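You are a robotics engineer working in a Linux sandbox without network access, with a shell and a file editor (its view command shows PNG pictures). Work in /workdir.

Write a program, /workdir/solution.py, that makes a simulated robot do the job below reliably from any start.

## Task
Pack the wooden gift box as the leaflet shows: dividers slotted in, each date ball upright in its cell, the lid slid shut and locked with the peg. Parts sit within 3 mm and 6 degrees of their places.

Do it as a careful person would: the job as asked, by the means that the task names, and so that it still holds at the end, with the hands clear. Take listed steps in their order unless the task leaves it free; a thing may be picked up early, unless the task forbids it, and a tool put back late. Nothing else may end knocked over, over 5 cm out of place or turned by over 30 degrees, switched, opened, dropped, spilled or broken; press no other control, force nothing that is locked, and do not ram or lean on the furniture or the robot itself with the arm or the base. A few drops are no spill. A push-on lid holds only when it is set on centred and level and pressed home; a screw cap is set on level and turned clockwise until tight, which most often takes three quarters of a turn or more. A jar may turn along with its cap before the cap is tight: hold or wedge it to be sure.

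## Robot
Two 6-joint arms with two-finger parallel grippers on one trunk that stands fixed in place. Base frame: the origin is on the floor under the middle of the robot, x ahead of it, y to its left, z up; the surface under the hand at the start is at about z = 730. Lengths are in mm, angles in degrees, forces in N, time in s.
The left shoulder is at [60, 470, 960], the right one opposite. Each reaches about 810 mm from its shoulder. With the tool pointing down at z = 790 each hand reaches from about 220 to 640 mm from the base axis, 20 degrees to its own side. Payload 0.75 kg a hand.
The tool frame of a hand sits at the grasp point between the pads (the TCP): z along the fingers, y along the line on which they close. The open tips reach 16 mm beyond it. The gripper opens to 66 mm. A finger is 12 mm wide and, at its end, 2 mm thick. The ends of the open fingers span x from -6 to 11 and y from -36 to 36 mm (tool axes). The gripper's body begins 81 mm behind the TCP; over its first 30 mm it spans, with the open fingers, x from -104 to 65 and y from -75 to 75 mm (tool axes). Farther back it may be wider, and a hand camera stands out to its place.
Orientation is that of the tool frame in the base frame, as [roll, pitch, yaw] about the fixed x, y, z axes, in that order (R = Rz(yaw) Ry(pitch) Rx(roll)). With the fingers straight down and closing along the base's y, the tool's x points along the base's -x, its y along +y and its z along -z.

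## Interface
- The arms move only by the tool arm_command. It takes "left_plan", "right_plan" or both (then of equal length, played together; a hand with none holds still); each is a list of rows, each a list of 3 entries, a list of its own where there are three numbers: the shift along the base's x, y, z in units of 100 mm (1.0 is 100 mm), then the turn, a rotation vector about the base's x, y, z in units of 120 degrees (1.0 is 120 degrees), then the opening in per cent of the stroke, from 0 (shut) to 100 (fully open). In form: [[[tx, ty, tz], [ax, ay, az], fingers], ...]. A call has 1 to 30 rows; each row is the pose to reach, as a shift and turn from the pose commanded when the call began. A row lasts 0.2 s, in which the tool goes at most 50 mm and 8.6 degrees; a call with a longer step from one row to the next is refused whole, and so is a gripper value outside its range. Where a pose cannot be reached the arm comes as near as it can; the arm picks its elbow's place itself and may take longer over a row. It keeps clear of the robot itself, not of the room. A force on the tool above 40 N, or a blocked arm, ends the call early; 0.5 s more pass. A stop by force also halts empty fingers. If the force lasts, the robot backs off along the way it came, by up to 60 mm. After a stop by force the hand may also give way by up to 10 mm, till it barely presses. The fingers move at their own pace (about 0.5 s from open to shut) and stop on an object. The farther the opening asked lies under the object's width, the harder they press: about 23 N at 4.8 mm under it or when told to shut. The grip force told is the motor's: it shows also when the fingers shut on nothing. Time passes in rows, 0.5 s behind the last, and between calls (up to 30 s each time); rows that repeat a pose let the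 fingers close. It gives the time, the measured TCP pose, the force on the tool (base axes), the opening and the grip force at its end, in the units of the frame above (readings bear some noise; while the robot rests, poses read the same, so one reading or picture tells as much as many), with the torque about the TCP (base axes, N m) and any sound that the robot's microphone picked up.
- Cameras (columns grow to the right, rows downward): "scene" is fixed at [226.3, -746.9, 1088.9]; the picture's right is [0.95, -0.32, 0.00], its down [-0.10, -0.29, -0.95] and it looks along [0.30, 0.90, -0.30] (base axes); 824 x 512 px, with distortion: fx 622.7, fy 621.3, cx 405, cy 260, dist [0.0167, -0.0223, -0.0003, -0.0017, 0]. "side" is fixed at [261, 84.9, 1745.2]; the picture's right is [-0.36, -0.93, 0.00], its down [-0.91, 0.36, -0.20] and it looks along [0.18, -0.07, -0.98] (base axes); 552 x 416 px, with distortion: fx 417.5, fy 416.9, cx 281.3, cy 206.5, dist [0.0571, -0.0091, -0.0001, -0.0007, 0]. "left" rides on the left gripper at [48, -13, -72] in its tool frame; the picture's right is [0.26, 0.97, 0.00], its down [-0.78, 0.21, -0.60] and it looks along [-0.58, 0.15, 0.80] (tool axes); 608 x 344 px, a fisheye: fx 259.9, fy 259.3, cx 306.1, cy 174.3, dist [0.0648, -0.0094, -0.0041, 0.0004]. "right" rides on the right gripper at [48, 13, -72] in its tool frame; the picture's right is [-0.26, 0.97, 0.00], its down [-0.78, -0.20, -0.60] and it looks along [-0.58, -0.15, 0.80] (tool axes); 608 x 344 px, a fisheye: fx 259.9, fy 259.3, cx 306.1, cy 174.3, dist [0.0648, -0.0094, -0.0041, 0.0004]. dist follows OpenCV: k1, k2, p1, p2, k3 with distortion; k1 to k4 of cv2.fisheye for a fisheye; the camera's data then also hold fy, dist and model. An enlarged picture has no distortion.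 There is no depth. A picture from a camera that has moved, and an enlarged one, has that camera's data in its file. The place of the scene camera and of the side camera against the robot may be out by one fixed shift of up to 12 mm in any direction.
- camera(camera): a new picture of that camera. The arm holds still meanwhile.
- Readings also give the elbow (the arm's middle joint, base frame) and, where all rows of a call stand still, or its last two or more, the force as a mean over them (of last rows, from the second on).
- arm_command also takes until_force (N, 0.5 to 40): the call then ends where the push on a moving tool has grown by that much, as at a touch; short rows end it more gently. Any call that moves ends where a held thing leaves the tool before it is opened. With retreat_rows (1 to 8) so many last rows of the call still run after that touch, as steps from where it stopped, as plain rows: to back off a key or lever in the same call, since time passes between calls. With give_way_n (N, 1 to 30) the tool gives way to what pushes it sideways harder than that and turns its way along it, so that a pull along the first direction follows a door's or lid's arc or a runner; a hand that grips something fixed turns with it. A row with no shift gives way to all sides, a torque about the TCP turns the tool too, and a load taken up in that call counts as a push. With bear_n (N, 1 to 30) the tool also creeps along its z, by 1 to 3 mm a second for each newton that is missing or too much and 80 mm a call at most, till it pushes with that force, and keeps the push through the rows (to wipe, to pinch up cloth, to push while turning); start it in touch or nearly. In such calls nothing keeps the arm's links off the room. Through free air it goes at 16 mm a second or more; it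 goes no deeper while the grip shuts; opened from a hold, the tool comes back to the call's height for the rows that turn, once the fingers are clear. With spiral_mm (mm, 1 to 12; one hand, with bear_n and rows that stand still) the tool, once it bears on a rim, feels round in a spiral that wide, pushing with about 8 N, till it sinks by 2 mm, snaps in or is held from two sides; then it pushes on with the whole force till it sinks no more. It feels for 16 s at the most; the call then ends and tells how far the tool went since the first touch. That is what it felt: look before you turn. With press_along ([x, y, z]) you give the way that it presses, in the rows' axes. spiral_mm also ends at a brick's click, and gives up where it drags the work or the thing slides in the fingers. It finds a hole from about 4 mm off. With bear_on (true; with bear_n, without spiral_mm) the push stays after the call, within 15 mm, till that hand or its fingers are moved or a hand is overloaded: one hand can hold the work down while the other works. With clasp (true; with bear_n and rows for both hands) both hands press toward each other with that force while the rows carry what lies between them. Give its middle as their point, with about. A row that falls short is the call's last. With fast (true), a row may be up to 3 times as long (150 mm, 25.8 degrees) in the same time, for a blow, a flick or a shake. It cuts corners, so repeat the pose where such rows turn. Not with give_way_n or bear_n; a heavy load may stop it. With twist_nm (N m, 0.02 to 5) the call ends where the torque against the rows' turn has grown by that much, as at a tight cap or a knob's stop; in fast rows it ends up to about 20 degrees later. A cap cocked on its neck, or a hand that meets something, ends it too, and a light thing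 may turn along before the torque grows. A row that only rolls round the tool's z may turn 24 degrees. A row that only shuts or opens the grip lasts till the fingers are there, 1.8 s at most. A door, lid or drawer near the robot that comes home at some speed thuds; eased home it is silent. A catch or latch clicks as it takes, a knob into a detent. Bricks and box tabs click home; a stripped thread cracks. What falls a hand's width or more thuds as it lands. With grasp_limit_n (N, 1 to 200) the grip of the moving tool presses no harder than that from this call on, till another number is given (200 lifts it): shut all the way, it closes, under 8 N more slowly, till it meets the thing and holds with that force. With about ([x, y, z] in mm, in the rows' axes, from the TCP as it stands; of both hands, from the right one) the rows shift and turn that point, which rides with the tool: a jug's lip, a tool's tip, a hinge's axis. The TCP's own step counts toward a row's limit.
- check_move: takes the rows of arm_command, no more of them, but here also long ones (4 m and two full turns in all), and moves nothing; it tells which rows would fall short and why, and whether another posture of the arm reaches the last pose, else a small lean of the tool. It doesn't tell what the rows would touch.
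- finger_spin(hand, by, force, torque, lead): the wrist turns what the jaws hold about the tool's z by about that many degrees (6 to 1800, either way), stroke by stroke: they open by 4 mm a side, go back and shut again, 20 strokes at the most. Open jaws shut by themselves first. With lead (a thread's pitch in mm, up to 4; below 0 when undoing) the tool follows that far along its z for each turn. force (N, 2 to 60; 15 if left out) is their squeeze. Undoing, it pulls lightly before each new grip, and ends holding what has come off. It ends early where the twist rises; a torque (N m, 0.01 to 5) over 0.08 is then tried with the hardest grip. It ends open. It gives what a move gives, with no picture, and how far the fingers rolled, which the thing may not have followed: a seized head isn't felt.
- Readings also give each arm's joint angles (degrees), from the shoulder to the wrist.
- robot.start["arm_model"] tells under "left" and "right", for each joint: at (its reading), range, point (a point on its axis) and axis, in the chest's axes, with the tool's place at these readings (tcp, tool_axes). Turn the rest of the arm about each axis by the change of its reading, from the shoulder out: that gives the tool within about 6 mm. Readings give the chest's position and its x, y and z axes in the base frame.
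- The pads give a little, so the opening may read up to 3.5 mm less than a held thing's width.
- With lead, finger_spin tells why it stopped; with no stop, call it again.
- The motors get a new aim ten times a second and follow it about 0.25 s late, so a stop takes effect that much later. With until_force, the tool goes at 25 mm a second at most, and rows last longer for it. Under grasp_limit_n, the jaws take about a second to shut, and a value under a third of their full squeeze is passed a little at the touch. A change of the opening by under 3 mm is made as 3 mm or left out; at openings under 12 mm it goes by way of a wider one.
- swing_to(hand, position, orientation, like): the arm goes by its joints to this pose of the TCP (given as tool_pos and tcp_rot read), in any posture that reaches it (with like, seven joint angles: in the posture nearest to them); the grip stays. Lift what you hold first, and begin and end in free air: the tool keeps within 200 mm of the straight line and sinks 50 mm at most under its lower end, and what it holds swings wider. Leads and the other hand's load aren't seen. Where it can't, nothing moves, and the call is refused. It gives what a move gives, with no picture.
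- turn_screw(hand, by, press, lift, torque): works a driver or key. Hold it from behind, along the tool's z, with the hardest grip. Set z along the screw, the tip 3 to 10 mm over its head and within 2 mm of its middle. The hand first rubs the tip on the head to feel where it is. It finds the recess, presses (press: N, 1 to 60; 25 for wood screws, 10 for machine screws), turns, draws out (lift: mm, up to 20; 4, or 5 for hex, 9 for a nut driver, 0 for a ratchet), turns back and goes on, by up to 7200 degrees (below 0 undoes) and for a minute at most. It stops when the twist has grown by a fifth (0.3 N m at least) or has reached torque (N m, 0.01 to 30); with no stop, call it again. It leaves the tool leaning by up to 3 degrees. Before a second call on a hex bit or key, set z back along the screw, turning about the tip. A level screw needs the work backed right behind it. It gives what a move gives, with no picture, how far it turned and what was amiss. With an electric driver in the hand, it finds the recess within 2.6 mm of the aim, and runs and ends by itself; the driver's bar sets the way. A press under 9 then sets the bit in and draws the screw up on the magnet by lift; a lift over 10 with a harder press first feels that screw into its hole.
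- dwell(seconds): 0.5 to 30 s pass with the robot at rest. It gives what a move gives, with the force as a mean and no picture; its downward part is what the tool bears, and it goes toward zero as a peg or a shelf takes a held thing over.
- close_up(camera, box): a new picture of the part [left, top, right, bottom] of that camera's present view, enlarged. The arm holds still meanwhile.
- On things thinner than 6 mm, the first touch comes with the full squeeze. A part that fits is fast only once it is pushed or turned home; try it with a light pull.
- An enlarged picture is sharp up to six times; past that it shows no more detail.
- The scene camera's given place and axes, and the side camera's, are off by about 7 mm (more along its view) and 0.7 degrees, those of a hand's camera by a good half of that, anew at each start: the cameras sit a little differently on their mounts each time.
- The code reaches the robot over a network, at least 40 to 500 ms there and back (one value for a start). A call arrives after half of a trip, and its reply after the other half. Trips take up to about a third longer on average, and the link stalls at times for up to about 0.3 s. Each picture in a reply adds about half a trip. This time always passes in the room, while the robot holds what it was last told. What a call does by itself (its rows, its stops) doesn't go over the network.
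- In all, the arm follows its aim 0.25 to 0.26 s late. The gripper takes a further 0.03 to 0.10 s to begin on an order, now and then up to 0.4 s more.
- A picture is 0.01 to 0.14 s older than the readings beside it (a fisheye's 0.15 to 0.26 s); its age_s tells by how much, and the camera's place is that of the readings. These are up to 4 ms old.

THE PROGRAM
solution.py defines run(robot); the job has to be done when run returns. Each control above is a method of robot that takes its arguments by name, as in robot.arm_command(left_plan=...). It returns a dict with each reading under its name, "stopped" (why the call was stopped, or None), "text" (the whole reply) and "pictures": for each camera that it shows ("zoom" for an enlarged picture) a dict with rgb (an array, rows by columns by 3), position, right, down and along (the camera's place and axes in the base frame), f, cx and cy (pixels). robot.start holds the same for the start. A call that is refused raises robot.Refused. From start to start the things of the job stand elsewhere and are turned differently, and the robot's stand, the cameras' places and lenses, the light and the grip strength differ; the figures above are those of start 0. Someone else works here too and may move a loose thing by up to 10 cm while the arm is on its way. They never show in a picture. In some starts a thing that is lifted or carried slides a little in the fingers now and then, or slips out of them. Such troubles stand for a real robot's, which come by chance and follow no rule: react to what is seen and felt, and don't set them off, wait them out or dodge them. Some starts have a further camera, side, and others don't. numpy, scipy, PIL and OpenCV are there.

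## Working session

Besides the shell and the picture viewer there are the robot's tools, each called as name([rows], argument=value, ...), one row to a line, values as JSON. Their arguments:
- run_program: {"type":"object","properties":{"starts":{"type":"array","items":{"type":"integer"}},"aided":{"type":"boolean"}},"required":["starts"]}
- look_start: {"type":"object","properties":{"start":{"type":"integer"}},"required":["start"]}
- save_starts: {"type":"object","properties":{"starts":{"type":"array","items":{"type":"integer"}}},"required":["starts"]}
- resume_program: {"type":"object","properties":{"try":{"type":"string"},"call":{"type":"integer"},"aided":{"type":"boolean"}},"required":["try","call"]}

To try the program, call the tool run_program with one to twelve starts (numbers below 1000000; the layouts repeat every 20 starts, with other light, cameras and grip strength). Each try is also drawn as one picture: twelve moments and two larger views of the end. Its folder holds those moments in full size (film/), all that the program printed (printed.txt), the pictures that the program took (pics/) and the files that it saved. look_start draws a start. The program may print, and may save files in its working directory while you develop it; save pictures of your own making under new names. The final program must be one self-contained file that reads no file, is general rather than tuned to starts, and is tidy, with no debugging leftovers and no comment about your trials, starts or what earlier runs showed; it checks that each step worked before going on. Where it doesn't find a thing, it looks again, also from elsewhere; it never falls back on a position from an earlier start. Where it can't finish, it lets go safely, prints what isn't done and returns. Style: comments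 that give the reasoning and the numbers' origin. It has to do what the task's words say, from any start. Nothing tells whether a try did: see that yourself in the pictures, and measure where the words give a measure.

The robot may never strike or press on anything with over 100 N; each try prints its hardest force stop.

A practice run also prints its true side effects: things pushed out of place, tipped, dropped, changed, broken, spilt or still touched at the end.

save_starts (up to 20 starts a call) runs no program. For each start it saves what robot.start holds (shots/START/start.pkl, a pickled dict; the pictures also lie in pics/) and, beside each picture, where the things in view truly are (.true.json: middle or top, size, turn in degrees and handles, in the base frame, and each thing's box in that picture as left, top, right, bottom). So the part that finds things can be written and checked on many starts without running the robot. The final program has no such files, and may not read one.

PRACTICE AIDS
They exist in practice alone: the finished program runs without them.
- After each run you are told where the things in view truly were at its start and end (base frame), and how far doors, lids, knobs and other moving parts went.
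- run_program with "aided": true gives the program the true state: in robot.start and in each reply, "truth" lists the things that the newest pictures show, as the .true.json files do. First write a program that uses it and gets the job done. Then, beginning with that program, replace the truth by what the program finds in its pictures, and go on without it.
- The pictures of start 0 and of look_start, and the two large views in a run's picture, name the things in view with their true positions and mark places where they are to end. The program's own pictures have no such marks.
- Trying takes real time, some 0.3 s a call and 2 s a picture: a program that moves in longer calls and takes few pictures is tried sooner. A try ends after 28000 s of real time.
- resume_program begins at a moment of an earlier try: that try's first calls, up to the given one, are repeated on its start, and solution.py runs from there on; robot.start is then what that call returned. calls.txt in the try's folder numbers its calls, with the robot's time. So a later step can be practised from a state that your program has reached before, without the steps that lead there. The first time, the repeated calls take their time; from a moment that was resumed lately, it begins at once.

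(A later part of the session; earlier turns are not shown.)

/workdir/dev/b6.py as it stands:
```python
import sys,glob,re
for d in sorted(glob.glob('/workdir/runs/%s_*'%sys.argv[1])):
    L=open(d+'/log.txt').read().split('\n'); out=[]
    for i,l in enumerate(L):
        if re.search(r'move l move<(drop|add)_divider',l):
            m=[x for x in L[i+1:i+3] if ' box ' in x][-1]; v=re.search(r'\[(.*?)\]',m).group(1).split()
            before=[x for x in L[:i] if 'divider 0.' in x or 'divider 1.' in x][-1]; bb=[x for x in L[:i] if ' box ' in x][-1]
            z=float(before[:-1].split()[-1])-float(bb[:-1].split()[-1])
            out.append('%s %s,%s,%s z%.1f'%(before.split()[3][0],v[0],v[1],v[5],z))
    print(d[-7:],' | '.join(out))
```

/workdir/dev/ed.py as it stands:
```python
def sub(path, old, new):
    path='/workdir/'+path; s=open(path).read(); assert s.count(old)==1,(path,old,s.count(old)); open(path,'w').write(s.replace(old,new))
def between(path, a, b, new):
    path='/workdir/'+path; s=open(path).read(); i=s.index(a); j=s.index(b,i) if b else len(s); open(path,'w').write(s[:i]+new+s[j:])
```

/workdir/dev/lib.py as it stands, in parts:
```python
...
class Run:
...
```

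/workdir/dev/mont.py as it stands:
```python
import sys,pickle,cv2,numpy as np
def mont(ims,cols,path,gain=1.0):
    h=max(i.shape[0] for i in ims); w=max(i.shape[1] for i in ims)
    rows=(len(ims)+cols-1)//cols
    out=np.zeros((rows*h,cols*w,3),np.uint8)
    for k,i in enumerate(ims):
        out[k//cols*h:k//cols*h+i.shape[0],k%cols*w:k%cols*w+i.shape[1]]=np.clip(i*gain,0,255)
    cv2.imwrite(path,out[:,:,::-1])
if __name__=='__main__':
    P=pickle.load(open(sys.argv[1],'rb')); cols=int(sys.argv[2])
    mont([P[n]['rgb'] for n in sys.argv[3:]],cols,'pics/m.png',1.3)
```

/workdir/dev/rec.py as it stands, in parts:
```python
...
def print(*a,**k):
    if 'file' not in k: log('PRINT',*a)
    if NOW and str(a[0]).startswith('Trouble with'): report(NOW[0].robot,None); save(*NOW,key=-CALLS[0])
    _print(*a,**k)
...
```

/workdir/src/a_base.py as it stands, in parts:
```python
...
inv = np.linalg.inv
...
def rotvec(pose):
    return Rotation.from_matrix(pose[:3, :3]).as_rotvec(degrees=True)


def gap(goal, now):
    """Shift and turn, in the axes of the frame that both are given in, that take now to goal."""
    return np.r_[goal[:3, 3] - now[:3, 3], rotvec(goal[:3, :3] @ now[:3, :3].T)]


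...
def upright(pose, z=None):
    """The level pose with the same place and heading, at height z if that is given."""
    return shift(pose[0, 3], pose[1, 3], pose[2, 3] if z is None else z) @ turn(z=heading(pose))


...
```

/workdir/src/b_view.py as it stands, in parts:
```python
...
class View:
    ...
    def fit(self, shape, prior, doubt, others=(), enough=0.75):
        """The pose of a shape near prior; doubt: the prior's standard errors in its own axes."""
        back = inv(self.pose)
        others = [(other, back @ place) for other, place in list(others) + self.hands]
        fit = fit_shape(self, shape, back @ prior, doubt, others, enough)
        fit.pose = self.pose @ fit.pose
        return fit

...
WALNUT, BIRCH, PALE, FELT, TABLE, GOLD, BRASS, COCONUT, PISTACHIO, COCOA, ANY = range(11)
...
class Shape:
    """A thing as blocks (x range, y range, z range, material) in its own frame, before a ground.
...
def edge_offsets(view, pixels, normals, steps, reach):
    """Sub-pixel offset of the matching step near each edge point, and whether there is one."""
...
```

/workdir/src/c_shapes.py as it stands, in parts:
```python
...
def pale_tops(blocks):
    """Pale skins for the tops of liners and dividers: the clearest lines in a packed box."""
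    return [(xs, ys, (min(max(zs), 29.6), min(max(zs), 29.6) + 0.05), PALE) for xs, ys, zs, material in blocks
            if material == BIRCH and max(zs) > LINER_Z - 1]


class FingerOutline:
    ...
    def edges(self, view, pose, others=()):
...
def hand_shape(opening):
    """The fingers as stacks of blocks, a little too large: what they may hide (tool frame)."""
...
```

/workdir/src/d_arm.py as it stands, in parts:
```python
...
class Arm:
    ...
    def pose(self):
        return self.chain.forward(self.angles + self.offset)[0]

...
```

View /workdir/pics/m.png

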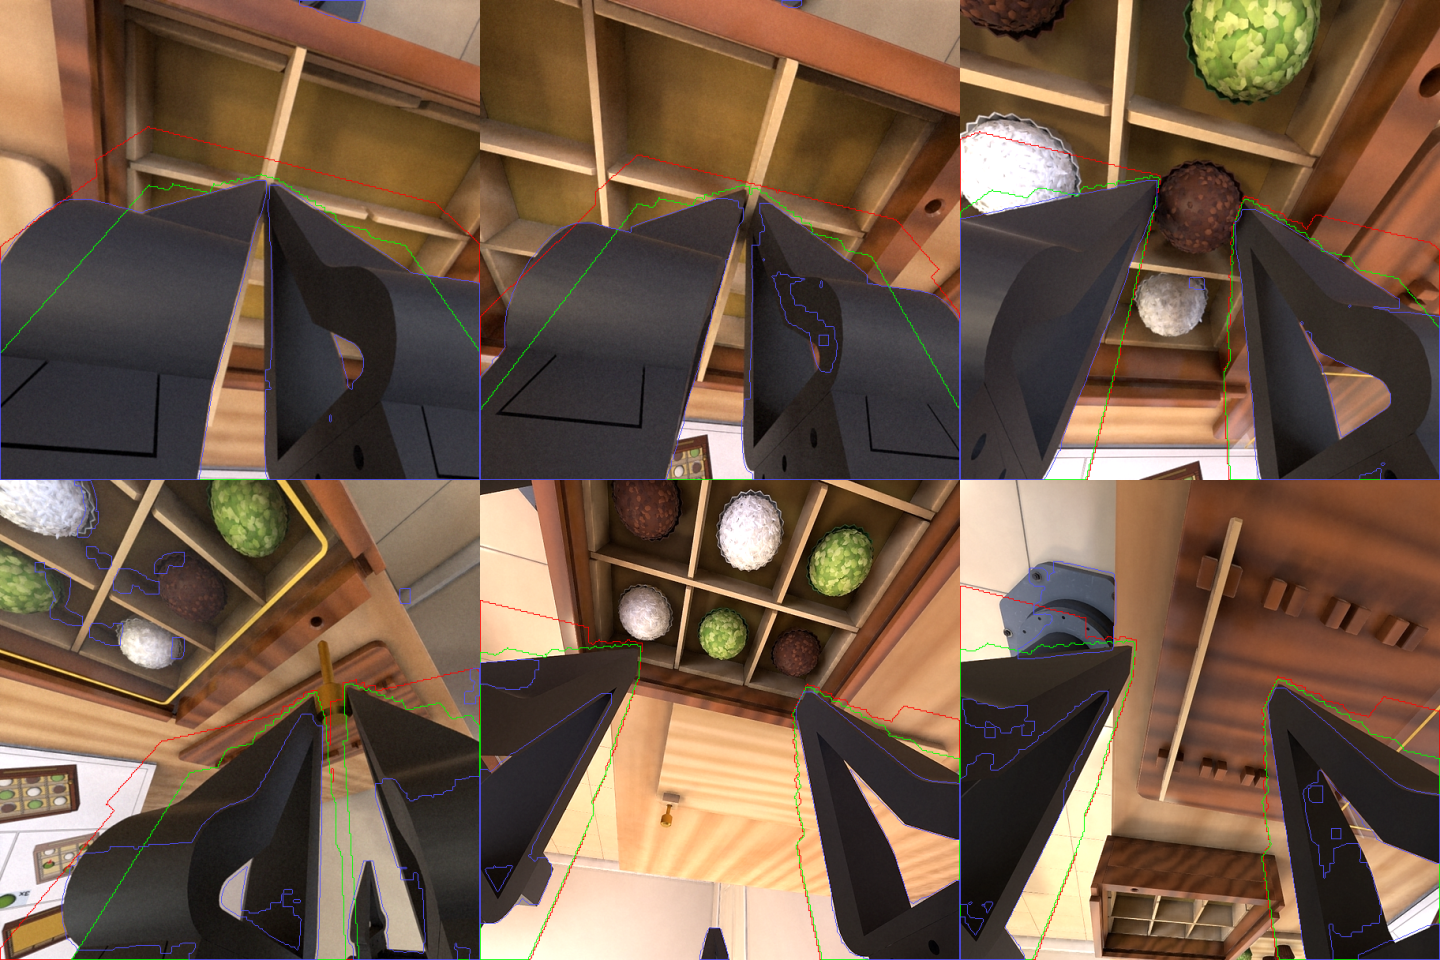

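```bash
cd /workdir && python3 dev/b6.py 024; diff old/src_v3/f_job.py src/f_job.py | head -120; awk '/STEP 4/,/PRINT/' runs/028_start21/log.txt | cut -c1-150 | tail -22
```

```text
start10 l 0.2,0.6,0. z33.5 | l 0.1,0.,-0. z33.0 | s -0.4,1.,-0.8 z31.4 | s -0.1,0.6,0. z33.7
start13 l -0.,-0.1,-0.1 z30.5 | l 0.,0.5,0.1 z32.6 | s 1.6,-0.7,-0.1 z32.2 | s -0.3,0.2,-0.1 z33.3
start14 l 0.3,0.2,0. z31.4 | l 0.6,-0.1,0.1 z32.9 | s 0.,0.3,-0.1 z32.2 | s -0.5,0.6,-0.3 z32.4
start15 l 0.3,0.3,-0. z32.3 | l 0.6,0.,-0.1 z31.8 | s 1.1,-0.2,-0.1 z33.5 | s 1.,0.1,-0.3 z33.2
start16 l 0.1,0.2,-0. z33.2 | l -0.1,0.2,0. z32.2 | s 0.5,0.,-0. z31.0 | s 0.8,0.,-0.2 z33.6
start17 l 0.1,0.1,-0.1 z31.1 | l 0.3,-0.,-0. z32.4 | s 1.3,-0.2,-0.1 z30.5 | s -0.4,0.1,0.1 z32.7
start18 l 0.4,0.5,-0. z32.3 | l 0.3,0.4,-0.1 z33.0 | s 0.2,0.2,0.1 z31.3 | s -0.3,0.4,-0. z32.2
start19 l 0.3,-0.1,-0.1 z33.9 | l 0.3,-0.,-0. z29.2 | s 0.2,0.5,-0.2 z33.5 | s -0.,0.4,-0.2 z31.5
start20 l 0.3,-0.3,-0. z35.3 | l 0.3,0.2,-0.1 z32.7 | s -0.1,0.4,0.1 z32.9 | s -0.3,0.5,0.1 z33.4
_start4 l 0.7,-0.4,-0. z32.4 | l 0.2,0.2,-0.1 z32.0 | s -0.2,-0.2,-0. z32.3 | s -2.6,-1.3,-5.4 z31.7 | s -4.2,3.9,-10.7 z31.8 | s -1.8,-0.7,-4.9 z33.6
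26a27,35
> def divider_grip(long):
>     """The tool's pose in a divider's frame, with the fingertips 14 mm down its faces.
> 
>     The camera sees a held divider only up to 58 mm from the fingers. A mark has to lie within
>     that to tell its place lengthwise: a long one's notch, or a short one's end.
>     """
>     return shift(-3 if long else 30, 0, 26) @ turn(x=180)
> 
> 
209c218
<         self.take(arm, shape, place, shift(-3, 0, 26) @ turn(x=180), [1, 3, 2, 0.5, 0.5, 1], 22, (0.8, 5))
---
>         self.take(arm, shape, place, divider_grip(long), [3, 3, 2, 0.5, 0.5, 1], 22, (0.8, 5))
212c221
<         arm.held = inv(arm.pose) @ view.locate(shape, arm.pose @ arm.held, [2 * long + 0.01, 1, 1, 1, 1, 1])
---
>         arm.held = inv(arm.pose) @ view.locate(shape, arm.pose @ arm.held, [2, 1, 1, 1, 1, 1])
215c224
<     def drop_divider(self, long, slot):
---
>     def drop_divider(self, slot):
223,225c232
<             # The ends are out of this view; lengthwise only a long one's notches show where it is.
<             doubts = [1.5 * long + 0.01, 0.3, 0.5 * slid, 0.2, 0.4 * slid, 0.2]
<             return self.see_load(arm, view, doubts, self.around())
---
>             return self.see_load(arm, view, [1.5, 0.3, 0.5 * slid, 0.2, 0.4 * slid, 0.2], self.around())
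233,235c240,242
<         arm.carry(goal(28, 25), pace=10)
<         arm.settle(goal(26.5, 25) @ inv(arm.held), 0.6, 1.2, 3)
<         for _ in range(3):
---
>         arm.carry(goal(30, 25), pace=10)
>         arm.settle(goal(28.5, 25) @ inv(arm.held), 0.6, 2, 3)
>         for _ in range(5):
237,240c244,245
<             error = gap(inv(goal(26.5)) @ now, np.eye(4))
<             if error[2] > 3.5 or lean(inv(self.box) @ now) > 4:
<                 raise Trouble("the divider doesn't go down between the walls")
<             if abs(error[0]) < 0.5:
---
>             error = gap(inv(goal(28.5)) @ now, np.eye(4))
>             if abs(error[0]) < 0.6 and abs(error[2]) < 2.5 and lean(inv(self.box) @ now) < 2:
242c247,249
<             arm.settle(goal(26.5, 25) @ inv(now) @ arm.pose, 0.3, 1.5, 2)
---
>             arm.settle(goal(28.5, 25) @ inv(now) @ arm.pose, 0.3, 2, 2)
>         if abs(error[0]) > 2 or error[2] > 6:
>             raise Trouble("the divider doesn't go down between the walls")
245c252
<             for _ in range(6):
---
>             for _ in range(7):
247,248d253
<                 # Lengthwise the walls now centre it.
<                 now = now @ shift(-(inv(goal(0)) @ now)[0, 3])
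252c257
<                 if abs(error[5]) > 6:
---
>                 if abs(error[5]) > 8:
298c303
<             self.drop_divider(long, slot)
---
>             self.drop_divider(slot)
425,426c430,433
<         arm.move(self.box @ at @ shift(z=75) @ grip)
<         arm.move(self.box @ at @ shift(z=28) @ grip, pace=12)
---
>         # Halfway to the ball, and 4 mm high, the open fingers clear both it and the cell's sides.
>         over = moved(cell, gap(at, cell) * (0.5, 0.5, 0, 0, 0, 0)) @ shift(z=4)
>         arm.move(self.box @ over @ shift(z=70) @ grip)
>         arm.move(self.box @ over @ shift(z=24) @ grip, pace=12)
428,429c435,436
<         arm.settle(self.box @ at @ shift(z=20) @ grip, 0.6, 2)
<         arm.move(self.box @ at @ shift(z=1) @ grip, pace=5, free=False)
---
>         arm.settle(self.box @ over @ shift(z=16) @ grip, 0.6, 2)
>         arm.move(self.box @ over @ grip, pace=4, free=False)
97   move l move<take [362.5 304.5 765.8] by 48.7 miss [-3.   2.9  0.3] F [-1.9  1.8  0.5]
98   move l move<settle [362.5 304.5 765.8] by 4.2 miss [ 1.2 -0.5 -0. ] F [ 1.2 -0.5 -0.3]
99   move l settle<take [362.5 304.5 765.7] by 1.2 miss [ 1.1 -0.1 -0. ] F [ 2.9 -0.7 -2.9]
100   move l settle<take [362.5 304.5 765.7] by 1.2 miss [-0.4  0.5 -0.1] F [-2.9  1.7 -0.7]
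101 #74 take<take_divider short_divider 0.88 92 [ 0.5 -0.3 -0.1 -0.1  0.   0.1] @ [363.2 275.1 739.6]
102 grip left 0 -> 2.2 33.3
103   move l move<rise [362.5 305.2 815.7] by 50.0 miss [ 0.4 -0.6  1.2] F [-2.1  0.6  1. ]
104 #75 take_divider<add_divider short_divider 0.98 48 [ 0.2 -0.   0.  -0.  -0.1  0.1] @ [363.6 274.6 790.9]
105   move l move<rise [362.9 304.6 836.9] by 20.0 miss [-0.1 -0.2 -0.6] F [ 2.9 -1.8 -1.9]
106   move l move<carry [351.1  -9.3 823.6] by 314.3 miss [-0.4  1.3 -3.4] F [ 3.4 -5.9  0.1]
107 #76 measure<drop_divider box 0.82 273 [ 0.1 -0.  -0.3  0.3  0.  -0.1] @ [377.8  33.8 729.4]
107 #77 measure<drop_divider short_divider 1.00 43 [ 0.1  0.2  0.8  0.1 -0.5  0.1] @ [377.7   5.2 795.2]
108   move l move<carry [350.9  -9.  790.2] by 30.0 miss [ 0.4  1.5 -2.6] F [-7.3 12.6  0.5]
109   move l settle<drop_divider [350.9  -9.  787.6] by 1.6 miss [ 1.4 -1.  -0.1] F [ 5.4 -7.9 -1.3]
110   move l settle<drop_divider [350.9  -9.  787.5] by 1.8 miss [-0.9 -0.4  0.1] F [-4.4  8.8 -0.5]
111   move l settle<drop_divider [350.9  -9.  787.6] by 1.0 miss [-0.4 -0.9 -0.2] F [ 2.8 -6.9  0.6]
112 #78 measure<drop_divider box 0.78 230 [-0.  -0.  -0.5  0.3  0.6 -0. ] @ [377.7  33.8 728.9]
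112 #79 measure<drop_divider short_divider 1.00 44 [-0.  0.  0.  0. -0. -0.] @ [377.8   3.1 762.6]
113   move l move<drop_divider [347.9   2.7 787.8] by 12.9 miss [-0.8  1.2 -3.8] F [ 4.5 -8.9 -1.2]
114 #80 measure<drop_divider box 0.30 33 [-0.4 -0.9  4.8  0.1  0.4 -0.9] @ [377.3  32.9 733.7]
114 #81 measure<drop_divider box 0.29 32 [-0.3 -0.7  5.1 -0.1  0.4 -0.9] @ [377.5  33.1 734. ]
114 PRINT Trouble with a short divider: the box isn't seen where it should be.
```

```bash
cd /workdir/dev && python3 - <<'E'
from ed import *
between('src/c_shapes.py','def hand_shape(opening):',"\n\n# A divider's frame",'''def hand_shape(opening):
    """The fingers as stacks of blocks, 1 mm larger than their outline: what they may hide."""
    sections = [(10.3 + 0.2 * back, 2.3 + 0.45 * back, (14 - back, 18 - back)) for back in range(1, 32, 4)]
    sections += [(15.5, 24, (-30, -15)), (22, 24, (-81, -30))]
    return Shape("hand", [((max(0.35 * zs[0] - 7.6, -25), front),
                           (side * (opening / 2 - 0.7), side * (opening / 2 + thick)), zs, ANY)
                          for side in (-1, 1) for front, thick, zs in sections])
''')
E
cat >> lib.py <<'E'
def rehand(v):
    h,T=v.hands[0]
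    if len(h.low)==16: v.hands=[(hand_shape(2*(1-h.high[0,1])),T)]
    return v
def dots(v,items=None,w=600,gain=1.3):
    im=np.ascontiguousarray(cv2.resize(np.clip(v.rgb*gain,0,255).astype(np.uint8),(w,w*v.height//v.width))); b=inv(v.pose)
    for shape,T in ([(v.shape,v.fitted)] if items is None else items):
        P,px,n,st=shape.edges(v,b@T,[(s,b@p) for s,p in getattr(v,'others',[])+v.hands])
        if not len(P): continue
        off,found=edge_offsets(v,px,n,st,2)
        for u,ok in zip((px+.5)*w/v.width-.5,found&(abs(off)<1)): cv2.circle(im,tuple(int(round(c)) for c in u),1,(0,255,255) if ok else (255,0,255),-1)
    return im
E
cat > c1.py <<'E'
from lib import *
ims=[]
for name,k in (('028_start21',78),('028_start21',80),('028_start25',73)):
    v=rehand(Run(name)[k]); f=v.fit(v.shape,upright(v.prior,729.5),[4.5,4.5,3,1,1,2],v.others); print(f.share,f.count,f.pose[:3,3],rotvec(f.pose),f.spread); ims.append(dots(v,[(v.shape,f.pose)],500))
    f=v.fit(v.shape,upright(v.prior,729.5),[4.5,4.5,5,3,3,2],v.others); print(f.share,f.count,f.pose[:3,3],rotvec(f.pose),f.spread); ims.append(dots(v,[(v.shape,f.pose)],500))
mont(ims[::2]+ims[1::2],3,'/workdir/pics/m.png')
E
python3 c1.py
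```

```text
0.7901554404145078 305 [377.76  33.84 729.36] [0.15 0.38 0.59] [0.03 0.03 0.08 0.07 0.09 0.03]
0.7901554404145078 305 [377.76  33.84 729.36] [0.16 0.38 0.59] [0.03 0.03 0.08 0.07 0.09 0.03]
0.7805907172995781 185 [378.1   33.35 728.77] [ 0.68  0.65 -5.43] [0.06 0.07 0.08 0.12 0.14 0.06]
0.7763713080168776 184 [378.09  33.36 728.77] [ 0.69  0.65 -5.42] [0.07 0.07 0.08 0.12 0.14 0.06]
0.7311827956989247 136 [379.86  27.26 735.39] [ 0.07 -0.48 -4.53] [0.09 0.09 0.13 0.14 0.25 0.07]
0.7258064516129032 135 [379.89  27.26 735.45] [ 0.09 -0.59 -4.5 ] [0.09 0.09 0.13 0.14 0.25 0.07]
```

View /workdir/pics/m.png

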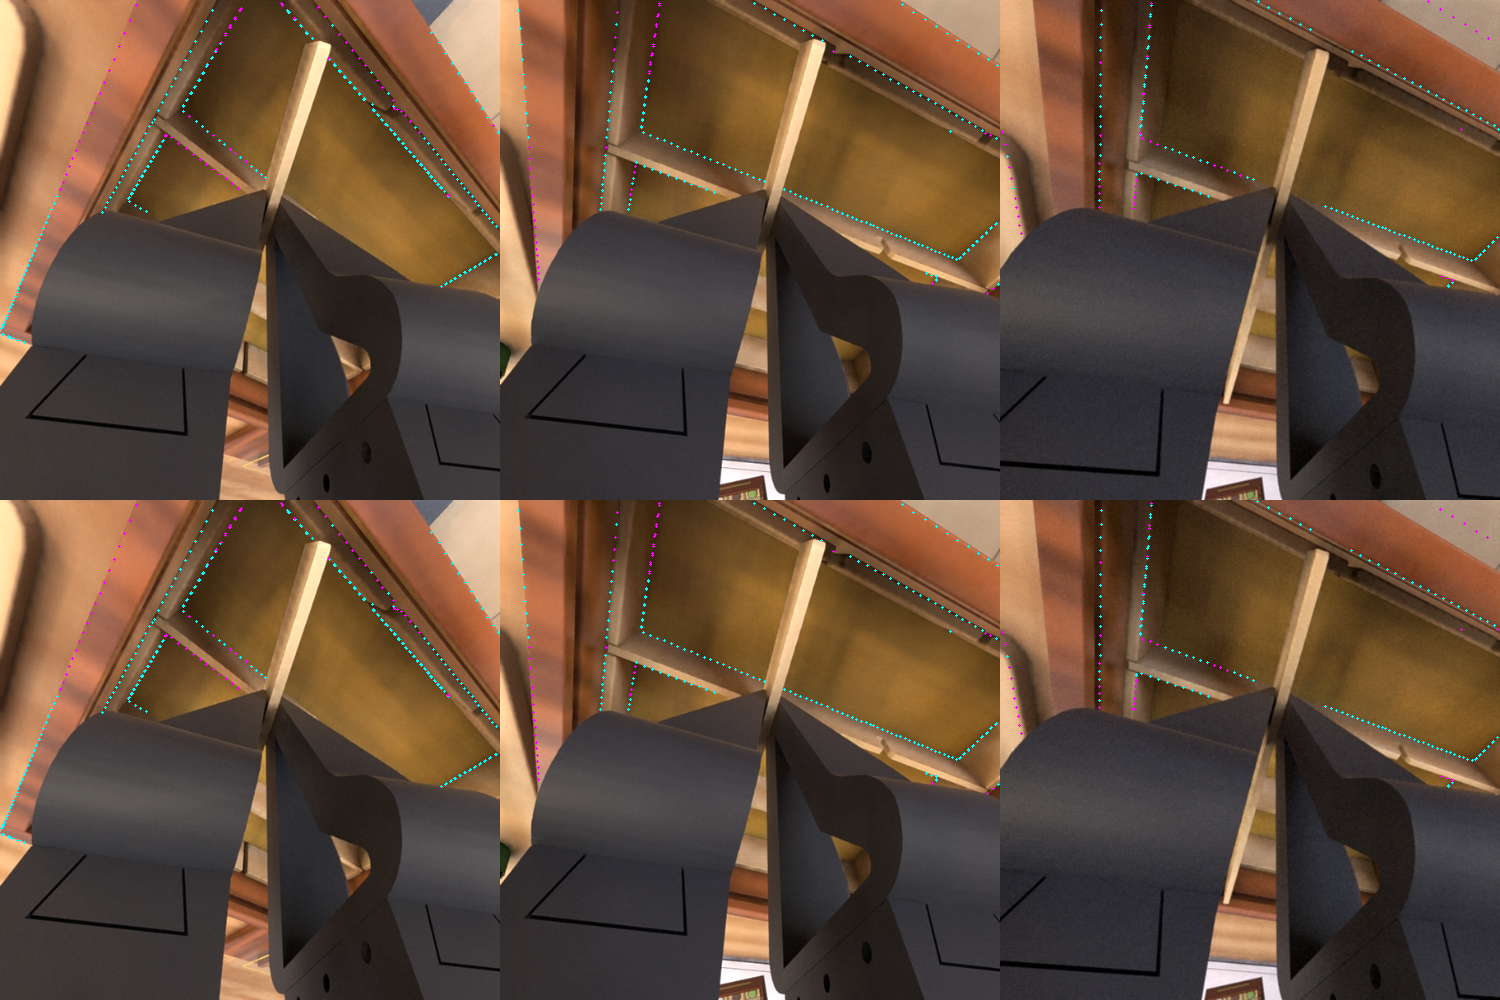

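```bash
cd /workdir/dev && cat > c4.py <<'E'
from lib import *
def withtops(sh):
    blocks=[(*zip(l,h),m) for l,h,m in zip(sh.low,sh.high,sh.material)]
    return Shape('box',blocks+pale_tops(blocks),fewest=45)
Z={}
for d in sorted(glob.glob('/workdir/runs/028_*')):
    for f in pickle.load(open(d+'/out.pkl','rb'))['fits']:
        if f['shape'][1].get('name')=='box' and f['share']>.7 and '25' not in d[-2:]: Z.setdefault(f['by'],[]).append(np.r_[f['fit'][2,3]-730,rotvec(f['fit'])[:2]])
for k,z in Z.items(): z=np.array(z); print(k[:28].ljust(28),len(z),z.mean(0),z.std(0),np.abs(z).max(0))
v=rehand(Run('028_start25')[73]); sh=withtops(v.shape)
for s in (v.shape,sh):
  for sz in (1.2,3):
    f=v.fit(s,upright(v.prior,730),[4.5,4.5,sz,.5,.5,2.7],v.others); print(sz,f.share,f.count,f.pose[:3,3],rotvec(f.pose))
for name in ('028_start25','028_start22','028_start24','028_start21','028_start27','028_start30'):
    R=Run(name); rng=np.random.default_rng(0); out=[]
    ks=[i for i,d in enumerate(R.fits) if d['by'].startswith('measure<drop') and d['shape'][1]['name']=='box' and d['share']>.72 and abs(d['fit'][2,3]-730)<2]
    for k in rng.permutation(ks)[:10]:
        v=rehand(R[k]); a=v.fit(v.shape,upright(v.prior,730),v.doubt,v.others); b=v.fit(withtops(v.shape),upright(v.prior,730),v.doubt,v.others)
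        out.append(np.r_[a.share,b.share,a.count,b.count,gap(b.pose,a.pose)[[0,1,2,5]]])
    print(name[-2:],np.mean(out,0),np.abs(out).max(0)[4:])
E
python3 c4.py
```

```text
find_box<find                22 [ 1.32 -0.04 -0.5 ] [3.93 2.36 1.59] [8.28 5.37 3.03]
calibrate<<module>           55 [-0.13 -0.06  0.03] [0.96 0.25 0.29] [3.83 0.73 0.88]
drag_box<fetch_box           24 [ 0.07 -0.05 -0.03] [0.6  0.25 0.22] [1.58 0.69 0.49]
measure<drop_divider         286 [ 0.19 -0.01 -0.01] [0.61 0.25 0.25] [1.6  0.73 0.83]
seat_divider<add_divider     54 [ 0.27 -0.01 -0.07] [0.64 0.25 0.12] [1.98 0.54 0.44]
find<search                  10 [-0.19 -0.21  0.22] [0.37 0.24 0.23] [0.65 0.42 0.49]
add_ball<<module>            99 [ 0.24 -0.16 -0.13] [0.69 0.24 0.23] [1.52 0.74 1.11]
look<set_ball_down           570 [ 0.23 -0.12 -0.13] [0.69 0.22 0.2 ] [2.74 0.79 0.67]
see_balls<check_balls        66 [-0.07 -0.1   0.07] [0.47 0.27 0.31] [1.34 0.7  0.64]
measure<enter_lid            11 [-0.55 -0.1   0.03] [0.52 0.22 0.18] [1.52 0.52 0.32]
measure<steer                91 [-1.49 -0.14  0.1 ] [0.81 0.25 0.18] [3.7  0.66 0.54]
see_lid<shut_lid             26 [-0.24 -0.08  0.03] [0.39 0.19 0.2 ] [0.99 0.46 0.35]
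centre_ball<check_balls      15 [-0.22 -0.06  0.  ] [0.5  0.29 0.2 ] [1.06 0.47 0.42]
1.2 0.7208121827411168 142 [382.43  33.33 730.2 ] [-0.21 -0.17 -4.47]
3 0.7311827956989247 136 [379.81  27.28 735.34] [ 0.03 -0.31 -4.58]
1.2 0.7326007326007326 400 [382.77  33.06 729.1 ] [-0.84 -0.03 -4.75]
3 0.7773279352226721 384 [382.77  33.06 729.06] [-0.83 -0.01 -4.75]
25 [  0.86   0.68 318.8  588.8   -0.23   0.23  -0.4    0.23] [2.2  1.59 1.74 2.16]
22 [  0.87   0.79 279.2  655.7    0.09  -0.    -0.15   0.03] [0.22 0.09 0.36 0.12]
24 [  0.91   0.82 270.6  644.3    0.04  -0.04  -0.2    0.02] [0.24 0.13 0.97 0.13]
21 [  0.87   0.79 275.   668.9    0.06  -0.03  -0.28   0.02] [0.32 0.16 0.76 0.1 ]
27 [  0.9    0.8  308.8  671.2    0.04   0.01  -0.35   0.01] [0.15 0.1  0.87 0.11]
30 [  0.88   0.86 261.4  684.9    0.07   0.01  -0.15   0.03] [0.18 0.13 0.39 0.1 ]
```

```bash
cd /workdir && grep -n "PRINT" runs/028_start25/log.txt | cut -c1-100; grep -n "seat_divider\|grip left" runs/028_start25/log.txt | tail -42 | cut -c1-150; grep TRUTHS runs/028_start25/log.txt | cut -c1-260
```

```text
271:179 PRINT Trouble with a short divider: the divider doesn't drop into its slots.
319:219 PRINT Trouble with a short divider: the short divider isn't seen where it should be.
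432:301 PRINT Trouble with a short divider: the divider doesn't drop into its slots.
500:355 PRINT Trouble with a short divider: the short divider isn't seen where it should be.
607:444 PRINT Trouble with a short divider: the divider isn't home.
609:445 PRINT Not done from 4 a short divider
416:290 grip left 0 -> 1.7 32.7
429:299 grip left 12 -> 11.8 0.0
430:300 grip left 0 -> 1.7 32.8
561:406 grip left 12 -> 11.8 0.0
562:407 grip left 0 -> 0.0 25.5
563:408 grip left 12 -> 12.0 0.0
565:410   move l move<seat_divider [319.6  99.  859.6] by 107.9 miss [-0.1 -0.8  3.7] F [-0.9  2.  -0.6]
566:411 #289 seat_divider<add_divider box 0.82 518 [-0.2  1.5  0.6 -0.4  0.2 -0.3] @ [377.3  27.4 730.9]
567:411 #290 seat_divider<add_divider short_divider 0.76 96 [ 2.6  0.2 15.2 -1.  10.1 -0.2] @ [373.6  -2.1 752.4]
568:412   move l move<seat_divider [431.4  -4.2 822.4] by 157.2 miss [ 0.4 -1.1  0.4] F [ 8.4 -9.6  0.7]
569:413 #291 seat_divider<add_divider box 0.89 162 [ 0.2 -1.9 -1.5 -0.4  0.1  0. ] @ [377.4  25.5 729.4]
571:415   move l settle<seat_divider [431.4  -6.1 810.2] by 2.0 miss [-0.   0.1  0.1] F [ 5.4 -6.2 -0.7]
572:416   move l move<seat_divider [431.3  -6.4 775. ] by 35.2 miss [ 2.5 -5.  22.3] F [-2.7  3.1 15.2]
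574:418   move l move<seat_divider [320.4  98.6 859. ] by 157.6 miss [ 0.6 -0.6  3.8] F [ 0.9 -1.4 -1. ]
575:419 #292 seat_divider<add_divider box 0.78 492 [ 1.4 -0.4  1.5 -0.3  0.2  0.1] @ [378.8  25.  730.9]
576:419 #293 seat_divider<add_divider short_divider 0.92 116 [ 1.5 -0.3 15.3 -2.   8.1  0.1] @ [376.3  -4.  752.4]
577:420   move l move<seat_divider [433.1  -6.6 822.4] by 158.6 miss [1.  1.2 0.3] F [-4.5  4.9 -1.7]
578:421 #294 seat_divider<add_divider box 0.90 163 [ 0.5 -1.2 -1.1 -0.1 -0.1  0.1] @ [379.3  23.8 729.9]
580:423   move l settle<seat_divider [433.2  -8.  810.2] by 1.5 miss [-0.5 -0.4  0.2] F [-10.7  11.9  -0.7]
581:424   move l move<seat_divider [433.2  -8.1 774.5] by 36.0 miss [ 3.8 -5.7 21.8] F [-11.5  13.6  13.7]
583:426   move l move<seat_divider [321.7  96.1 859.7] by 158.6 miss [ 1.1 -0.1  1.5] F [-1.   1.8 -1.7]
584:427 #295 seat_divider<add_divider box 0.78 517 [ 4.1 -4.1  1.1 -0.3  0.2 -0.2] @ [383.3  19.6 731. ]
585:427 #296 seat_divider<add_divider short_divider 0.94 118 [ 1.6 -0.3 15.2 -1.8  8.1  0.1] @ [380.7  -9.4 752.3]
586:428   move l move<seat_divider [437.5 -12.1 822.4] by 162.3 miss [0.7 0.1 2.6] F [-2.6  2.2  1. ]
587:429 #297 seat_divider<add_divider box 0.91 165 [ 0.9 -2.1 -1.2 -0.  -0.3  0.1] @ [384.1  17.5 729.8]
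589:431   move l settle<seat_divider [437.6 -14.6 809.1] by 1.7 miss [ 0.2  1.  -1.2] F [ 12.8 -13.7   0.4]
590:432   move l move<seat_divider [437.8 -14.6 772.6] by 35.3 miss [ 3.9 -4.7 23.5] F [-0.4  2.3 18.3]
592:434   move l move<seat_divider [326.1  89.7 859.5] by 157.1 miss [-0.8  2.6 -0.1] F [-1.5  3.2 -0.8]
593:435 #298 seat_divider<add_divider box 0.70 507 [ 3.6 -4.5  1.5 -0.4  0.3 -0.1] @ [387.5  12.9 731.3]
594:435 #299 seat_divider<add_divider box 0.70 506 [ 3.6 -4.5  1.4 -0.4  0.3 -0.1] @ [387.6  12.9 731.3]
595:435 #300 seat_divider<add_divider short_divider 0.95 116 [ 1.6 -0.4 15.  -1.7  8.2  0.1] @ [385.  -16.1 752.5]
596:436   move l move<seat_divider [442.  -15.3 822.4] by 163.0 miss [ 1.7 -0.7  2.4] F [ 6.4 -6.   1. ]
597:437 #301 seat_divider<add_divider box 0.85 146 [ 0.9 -1.3 -1.5  0.1 -0.3  0.1] @ [388.4  11.5 729.8]
599:439   move l settle<seat_divider [442.1 -17.2 808.4] by 1.2 miss [-0.  -1.3  1.6] F [-3.7  3.7  0. ]
600:440   move l settle<seat_divider [442.1 -17.2 809.3] by 1.5 miss [-0.5  0.4  0.4] F [ 0.8  0.7 -0.2]
601:441   move l move<seat_divider [442.2 -17.1 770.2] by 39.5 miss [ 4.3 -6.1 25.7] F [-13.3  15.5  18.9]
603:443   move l move<seat_divider [330.3  83.4 859.6] by 157.5 miss [-1.5 -0.2  1. ] F [-3.2  4.6 -2.9]
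604:444 #302 seat_divider<add_divider box 0.68 494 [ 3.7 -3.9  1.5 -0.4  0.3 -0.7] @ [392.    7.4 731.3]
605:444 #303 seat_divider<add_divider box 0.68 493 [ 3.8 -3.9  1.5 -0.4  0.3 -0.7] @ [392.    7.4 731.2]
606:444 #304 seat_divider<add_divider short_divider 0.92 116 [ 1.6 -0.3 14.9 -1.9  8.3  0.1] @ [389.1 -21.5 752.4]
610:446 grip left 66.0 -> 65.8 0.2
612:450 grip left 66.0 -> 65.8 0.1
180 TRUTHS [('wooden gift box', [380.0, 43.0, 757.0], -94.0, 0), ('long divider', [406.0, 39.0, 748.0], -94.0, 0), ('short divider', [377.0, 3.0, 774.0], -4.0, 1), ('long divider', [353.0, 42.0, 748.0], -94.0, 0), ('short divider', [379.0, 307.0, 752.0], -88.0
220 TRUTHS [('wooden gift box', [371.0, 36.0, 757.0], -90.0, 0), ('long divider', [398.0, 34.0, 748.0], -90.0, 0), ('short divider', [367.0, 3.0, 780.0], 24.0, 18), ('long divider', [345.0, 34.0, 748.0], -90.0, 0), ('short divider', [379.0, 307.0, 752.0], -88.
302 TRUTHS [('wooden gift box', [391.0, 44.0, 757.0], -115.0, 0), ('long divider', [414.0, 30.0, 748.0], -115.0, 0), ('short divider', [377.0, 14.0, 779.0], -26.0, 6), ('long divider', [366.0, 53.0, 748.0], -115.0, 0), ('short divider', [379.0, 307.0, 752.0], 
356 TRUTHS [('wooden gift box', [384.0, 36.0, 757.0], -110.0, 0), ('long divider', [408.0, 25.0, 748.0], -110.0, 0), ('short divider', [373.0, 4.0, 780.0], -16.0, 6), ('long divider', [358.0, 42.0, 748.0], -110.0, 0), ('short divider', [379.0, 307.0, 752.0], -
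445 TRUTHS [('wooden gift box', [389.0, 16.0, 757.0], -92.0, 0), ('long divider', [415.0, 12.0, 749.0], -91.0, 1), ('short divider', [388.0, -17.0, 762.0], -2.0, 8), ('long divider', [363.0, 14.0, 748.0], -92.0, 0), ('short divider', [379.0, 307.0, 752.0], -88
456 TRUTHS [('wooden gift box', [389.0, 16.0, 757.0], -92.0, 0), ('long divider', [415.0, 12.0, 749.0], -91.0, 1), ('short divider', [388.0, -17.0, 762.0], -2.0, 8), ('long divider', [363.0, 14.0, 748.0], -92.0, 0), ('short divider', [379.0, 307.0, 752.0], -88
```

```bash
cd /workdir && awk '/STEP 17/,/measure<enter/' runs/028_start32/log.txt | cut -c1-150 | grep -v "rise\|grip .* 66"; grep TRUTHS runs/028_start32/log.txt | grep -o "('sliding[^)]*)"
```

```text
524 STEP 17 entering the lid t=764
525   move l move<search [510. 370. 910.] by 404.9 miss [ 2.3 -0.7  1.8] F [-1.6  0.2 -0.8]
526 #358 find_lid<find lid 0.52 278 [-3.9  1.8  3.   1.   4.1  0.6] @ [556.4 271.1 707. ]
526 #359 find_lid<find lid 0.51 274 [-3.6  3.7  1.5  4.8  3.7  0.8] @ [556.7 268.9 705.3]
526 #360 find_lid<find lid 0.35 236 [-3.7 -0.2  0.4  2.8  3.9  1.3] @ [556.6 260.6 705.2]
526 #361 find_lid<find lid 0.57 289 [-0.8  4.2  8.9  0.2  1.7  0.9] @ [560.9 279.5 738.9]
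527   move l move<take [563.4 377.5 851.4] by 79.6 miss [ 2.8 -0.3  0.1] F [-1.2  0.3  0. ]
528 #362 take<take_lid lid 0.73 130 [ 0.  -8.3 -1.5  0.1  0.   0.3] @ [561.1 271.2 737.4]
529   move l move<take [563.2 369.1 805.1] by 47.2 miss [-1.7  0.4 -4.5] F [-5.3  1.5 -2.7]
530   move l move<settle [563.2 369.1 805.1] by 4.8 miss [ 1.9 -0.6  1. ] F [ 5.2 -0.1 -0.7]
531   move l settle<take [563.2 369.1 806.1] by 2.0 miss [ 0.3 -0.2  0. ] F [-3.1  0.  -1.2]
532 #363 take<take_lid lid 0.50 28 [ 0.  -1.1 -0.1  0.   0.   0.3] @ [561.1 270.1 737.3]
532 #364 take<take_lid lid 0.58 36 [ 0.  -1.2 -2.2 -0.2 -0.1  0.6] @ [561.1 270.  735.2]
533 grip left 0 -> 0.0 20.3
534 grip left 30 -> 30.0 0.1
534 PRINT Trouble with entering the lid: the fingers didn't get the lid.
535 TRUTHS [('wooden gift box', [371.0, 29.0, 757.0], -90.0, 0), ('long divider', [398.0, 26.0, 748.0], -90.0, 0), ('short divider', [372.0, 56.0, 748
536 grip left 38.0 -> 38.1 0.0
538 grip right 46.6 -> 46.4 0.1
541   move l move<search [400. 138. 910.] by 215.9 miss [-0.7  2.1  1.6] F [-4.9  4.9 -0.9]
542 #365 find<search box 0.90 2020 [-0.5 -0.6 -0.7 -0.1  0.1 -0.2] @ [370.9  26.9 729.7]
544 grip right 54.4 -> 54.5 0.0
547   move l move<search [510. 370. 910.] by 95.4 miss [ 0.3  0.4 -0.5] F [ 6.2 -1.8  1.2]
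548 #366 find_lid<find lid 0.53 279 [-2.9  2.8  3.5  1.3  4.1  0.7] @ [556.9 271.7 707.5]
548 #367 find_lid<find lid 0.51 269 [-2.6  4.7  1.8  4.9  3.6  0.8] @ [557.2 269.5 705.6]
548 #368 find_lid<find lid 0.52 272 [-1.1  4.2  2.8  6.8  2.   0.9] @ [558.7 265.  706.8]
548 #369 find_lid<find lid 0.59 275 [-1.5  3.5  9.2  0.3  1.6  1. ] @ [561.4 279.9 739.2]
548 #370 find_lid<find lid 0.44 265 [-1.5  1.4  8.7  0.8  1.5  1.2] @ [561.3 274.3 738.7]
548 #371 find_lid<find lid 0.37 255 [-2.3 -1.6  2.2  0.7  2.   1.4] @ [560.5 266.7 733.2]
548 #372 find_lid<find lid 0.53 266 [-2.2  2.2  5.8 -0.4  2.7  0.9] @ [559.2 274.1 722.8]
548 #373 find_lid<find lid 0.40 242 [-0.9  1.9  8.1  1.3  1.5  1.1] @ [560.4 270.3 725. ]
548 #374 find_lid<find lid 0.33 228 [-2.5 -2.1  1.1 -0.3  3.   1.5] @ [558.8 261.5 719.2]
548 #375 find_lid<find lid 0.52 273 [-1.4  4.4 12.5  0.4  1.9  1. ] @ [558.4 268.8 703.5]
548 #376 find_lid<find lid 0.53 276 [-1.5  6.3 12.9  4.6  2.2  0.7] @ [558.3 267.5 703.5]
548 #377 find_lid<find lid 0.40 254 [-0.5 -1.1  7.5  1.3  0.8  1.2] @ [559.3 256.1 699.3]
549   move l move<take [563.6 378.  851.7] by 79.0 miss [ 0.5 -1.1 -1.6] F [12.8 -1.9 -0.1]
550 #378 take<take_lid lid 0.71 130 [ 0.  -8.6 -1.4  0.1  0.   0.1] @ [561.5 271.4 737.8]
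551   move l move<take [563.6 369.2 805.5] by 45.3 miss [-2.9  0.1  2. ] F [-9.7  2.2 -0.9]
552   move l move<settle [563.6 369.2 805.5] by 3.5 miss [ 0.1 -0.5 -0.3] F [ 9.2 -1.9 -0.5]
553 #379 take<take_lid lid 0.52 28 [ 0.  -1.5 -0.1  0.   0.   0.4] @ [561.6 269.9 737.6]
553 #380 take<take_lid lid 0.63 38 [ 0.  -2.1 -2.6 -0.2 -0.1 -0.9] @ [561.6 269.2 735.2]
554 grip left 0 -> 0.0 20.1
555 grip left 30 -> 30.0 0.0
555 PRINT Trouble with entering the lid: the fingers didn't get the lid.
556 TRUTHS [('wooden gift box', [371.0, 29.0, 757.0], -90.0, 0), ('long divider', [398.0, 26.0, 748.0], -90.0, 0), ('short divider', [372.0, 56.0, 748
557 grip left 38.0 -> 38.1 0.1
559 grip right 62.5 -> 62.4 0.0
562   move l move<search [400. 138. 910.] by 216.1 miss [ 2.2  0.8 -1.9] F [-0.1  0.4 -1.9]
563 #381 find<search box 0.88 1956 [ 0.   0.1 -0.2  0.  -0.1 -0. ] @ [371.   27.  729.5]
568   move l move<search [510. 370. 910.] by 95.9 miss [-0.9  0.9  3.3] F [ 4.8 -0.4 -1.5]
569 #382 find_lid<find lid 0.54 285 [-3.1  1.1  2.2  0.8  3.7  0.7] @ [557.  270.4 706.2]
570   move l move<take [564.1 367.6 819.7] by 108.6 miss [ 0.8 -0.6 -0.5] F [12.1 -2.1 -0.7]
571 #383 take<take_lid lid 0.86 164 [-2.1 -1.2  1.6  0.2 -0.1  0.3] @ [555.  269.2 707.9]
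572   move l move<take [561.6 366.1 776.8] by 42.6 miss [-2.1  1.5 -0.5] F [-7.5  2.  -0.2]
573   move l settle<take [561.6 366.1 776.1] by 2.6 miss [-0.1  0.7  0.4] F [-7.   0.6 -1.8]
574 #384 take<take_lid lid 0.86 48 [-0.  -0.3 -0.   0.  -0.   0. ] @ [555.1 268.9 707.9]
575 grip left 0 -> 13.5 25.6
577 #385 take_lid<enter_lid lid 0.69 70 [-1.   0.8 -0.7 -0.6 -0.1  0. ] @ [554.  269.6 752.7]
578   move r move<enter_lid [371.7  17.9 859.6] by 285.7 miss [ 0.2  0.1 -2.3] F [5.3 6.8 0. ]
579   move l move<carry [374.5 339.8 811.3] by 190.0 miss [1.9 0.2 2.1] F [ 4.9 -1.3 -3.5]
580 #386 measure<enter_lid box 0.83 1217 [-0.2  0.   0.6 -0.4 -0.   0.1] @ [370.8  27.  730.2]
('sliding window lid', [562.0, 271.0, 757.0], -89.0, 0)
('sliding window lid', [562.0, 271.0, 757.0], -89.0, 0)
('sliding window lid', [562.0, 271.0, 757.0], -89.0, 0)
('sliding window lid', [372.0, 31.0, 783.0], -90.0, 0)
```

```bash
cd /workdir/dev && cat > c1.py <<'E'
from lib import *
R=Run('028_start32'); ims=[]
for k in (358,361): v=R[k]; ims.append(dots(v,w=750))
for n in ('028_start21','028_start22'):
    R=Run(n); k=[i for i,d in enumerate(R.fits) if d['by'].startswith('find_lid')][0]; ims.append(dots(R[k],w=750))
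mont(ims,2,'/workdir/pics/m.png')
E
python3 c1.py; grep -h "find_lid" ../runs/02[48]*/log.txt | cut -c1-120 | head -40
```

```text
486 #336 find_lid<find lid 0.49 346 [-1.2  1.2  0.2  0.2  0.4  0.6] @ [562.5 305.2 704.2]
530 #363 find_lid<find lid 0.57 406 [-2.1  3.1  1.6  1.1  1.9 -1.5] @ [550.1 296.6 705.6]
463 #309 find_lid<find lid 0.49 339 [-1.3  3.   2.7  1.3 -0.1 -0.4] @ [566.1 321.3 706.7]
525 #344 find_lid<find lid 0.50 348 [ 0.4  2.4 -0.4  1.2  0.2  1.3] @ [557.3 314.6 703.6]
520 #350 find_lid<find lid 0.49 349 [-0.1  2.4  0.9  1.1  0.5 -0.2] @ [554.6 320.7 704.9]
465 #312 find_lid<find lid 0.49 355 [-0.7  2.3  0.4  1.2  0.7 -0. ] @ [550.  325.4 704.4]
488 #307 find_lid<find lid 0.56 266 [-2.8  2.5  4.6  0.6  3.3 -0.1] @ [561.9 272.5 708.6]
488 #308 find_lid<find lid 0.54 251 [-0.3  2.9  4.7  2.4  0.   0.4] @ [564.5 269.1 708.7]
488 #309 find_lid<find lid 0.45 258 [-0.8  0.2 10.5  1.7  1.7  0.7] @ [564.2 263.6 715.1]
488 #310 find_lid<find lid 0.62 286 [-0.2  3.2  8.4  0.2  1.   0.2] @ [565.9 282.3 738.4]
511 #315 find_lid<find lid 0.49 233 [-1.9  2.7  4.8 -0.   2.3  0.2] @ [562.9 272.  708.8]
511 #316 find_lid<find lid 0.54 253 [-0.2  3.1  5.5  1.7  0.2  0.4] @ [564.7 268.7 709.4]
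511 #317 find_lid<find lid 0.47 264 [-0.8  1.4 10.4  2.   1.8  0.6] @ [564.4 264.1 714.7]
511 #318 find_lid<find lid 0.63 294 [-0.4  3.4  8.2  0.1  1.2  0.2] @ [565.8 281.8 738.2]
534 #322 find_lid<find lid 0.52 247 [-1.3  1.5  4.7 -0.1  2.   0.3] @ [563.3 271.4 708.7]
534 #323 find_lid<find lid 0.60 286 [-0.2  1.7  5.9  2.   0.9  0.5] @ [564.5 267.9 709.9]
506 #346 find_lid<find lid 0.54 278 [-2.5  2.3  2.   1.2  3.9 -0.1] @ [550.8 279.4 706. ]
506 #347 find_lid<find lid 0.52 267 [-2.5  4.5  0.7  5.   3.7  0.1] @ [550.9 277.3 704.5]
506 #348 find_lid<find lid 0.38 249 [0.2 1.7 6.  3.5 1.2 0.9] @ [554.  271.4 710.3]
506 #349 find_lid<find lid 0.58 272 [1.  3.8 8.4 0.5 1.1 0.2] @ [557.3 288.5 738.4]
506 #350 find_lid<find lid 0.45 267 [1.3 2.2 7.7 1.5 0.4 0.6] @ [557.9 283.4 737.7]
506 #351 find_lid<find lid 0.35 232 [ 0.5 -0.4 -1.2  1.9 -0.2  1. ] @ [557.4 275.7 729.6]
506 #352 find_lid<find lid 0.53 261 [-0.5  2.1  5.1 -0.4  2.2  0.2] @ [554.4 282.2 722.1]
506 #353 find_lid<find lid 0.49 264 [0.9 2.4 7.  1.6 0.7 0.5] @ [555.9 279.  724. ]
506 #354 find_lid<find lid 0.37 248 [-1.7  1.2 -6.5  3.6  1.7  0.9] @ [553.7 271.7 711.1]
506 #355 find_lid<find lid 0.56 288 [ 0.5  6.  12.1  0.8  1.5 -0. ] @ [552.1 278.7 703.1]
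495 #345 find_lid<find lid 0.49 332 [-1.   1.7  1.2  1.6  0.7 -0.6] @ [555.9 304.5 705.2]
516 #349 find_lid<find lid 0.49 356 [-1.7  1.9  1.5  0.8  0.8 -1.2] @ [552.2 310.5 705.5]
759 #484 find_lid<find lid 0.56 420 [-0.9  2.  -0.   0.3  1.6 -0.1] @ [546.2 305.3 704. ]
543 #345 find_lid<find lid 0.54 297 [-1.8  2.1  1.8 -0.   2.   0.4] @ [544.1 273.4 705.8]
481 #351 find_lid<find lid 0.52 382 [-2.1  1.9  0.8  0.7  2.2  0. ] @ [543.6 322.8 704.8]
523 #348 find_lid<find lid 0.49 264 [-1.1  2.7 -0.8  1.3  1.5 -0.3] @ [564.  291.4 703.2]
523 #349 find_lid<find lid 0.48 296 [ 0.1  4.3  0.1  3.8  0.2 -0.1] @ [565.2 288.7 703.9]
467 #322 find_lid<find lid 0.60 446 [-2.6  1.2  0.8  0.4  2.8  0.1] @ [546.8 305.3 704.8]
535 #358 find_lid<find lid 0.49 332 [-1.5  2.6  0.8  0.1  0.4 -1.3] @ [555.4 300.9 704.8]
452 #308 find_lid<find lid 0.54 355 [-2.6  1.2  1.5  1.7  2.4  0.2] @ [551.3 296.  705.5]
513 #356 find_lid<find lid 0.59 298 [-4.4  3.   4.3  0.8  3.7 -0.1] @ [556.9 275.1 708.3]
563 #367 find_lid<find lid 0.60 441 [-1.6  2.6  1.9  0.9  1.8  0.2] @ [550.  317.1 705.9]
498 #326 find_lid<find lid 0.59 406 [-1.2  3.1  1.8  1.   1.4  0.4] @ [560.3 305.8 705.8]
444 #318 find_lid<find lid 0.49 313 [-0.1  1.5  1.4  1.9  0.2  1. ] @ [568.1 305.2 705.4]
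```

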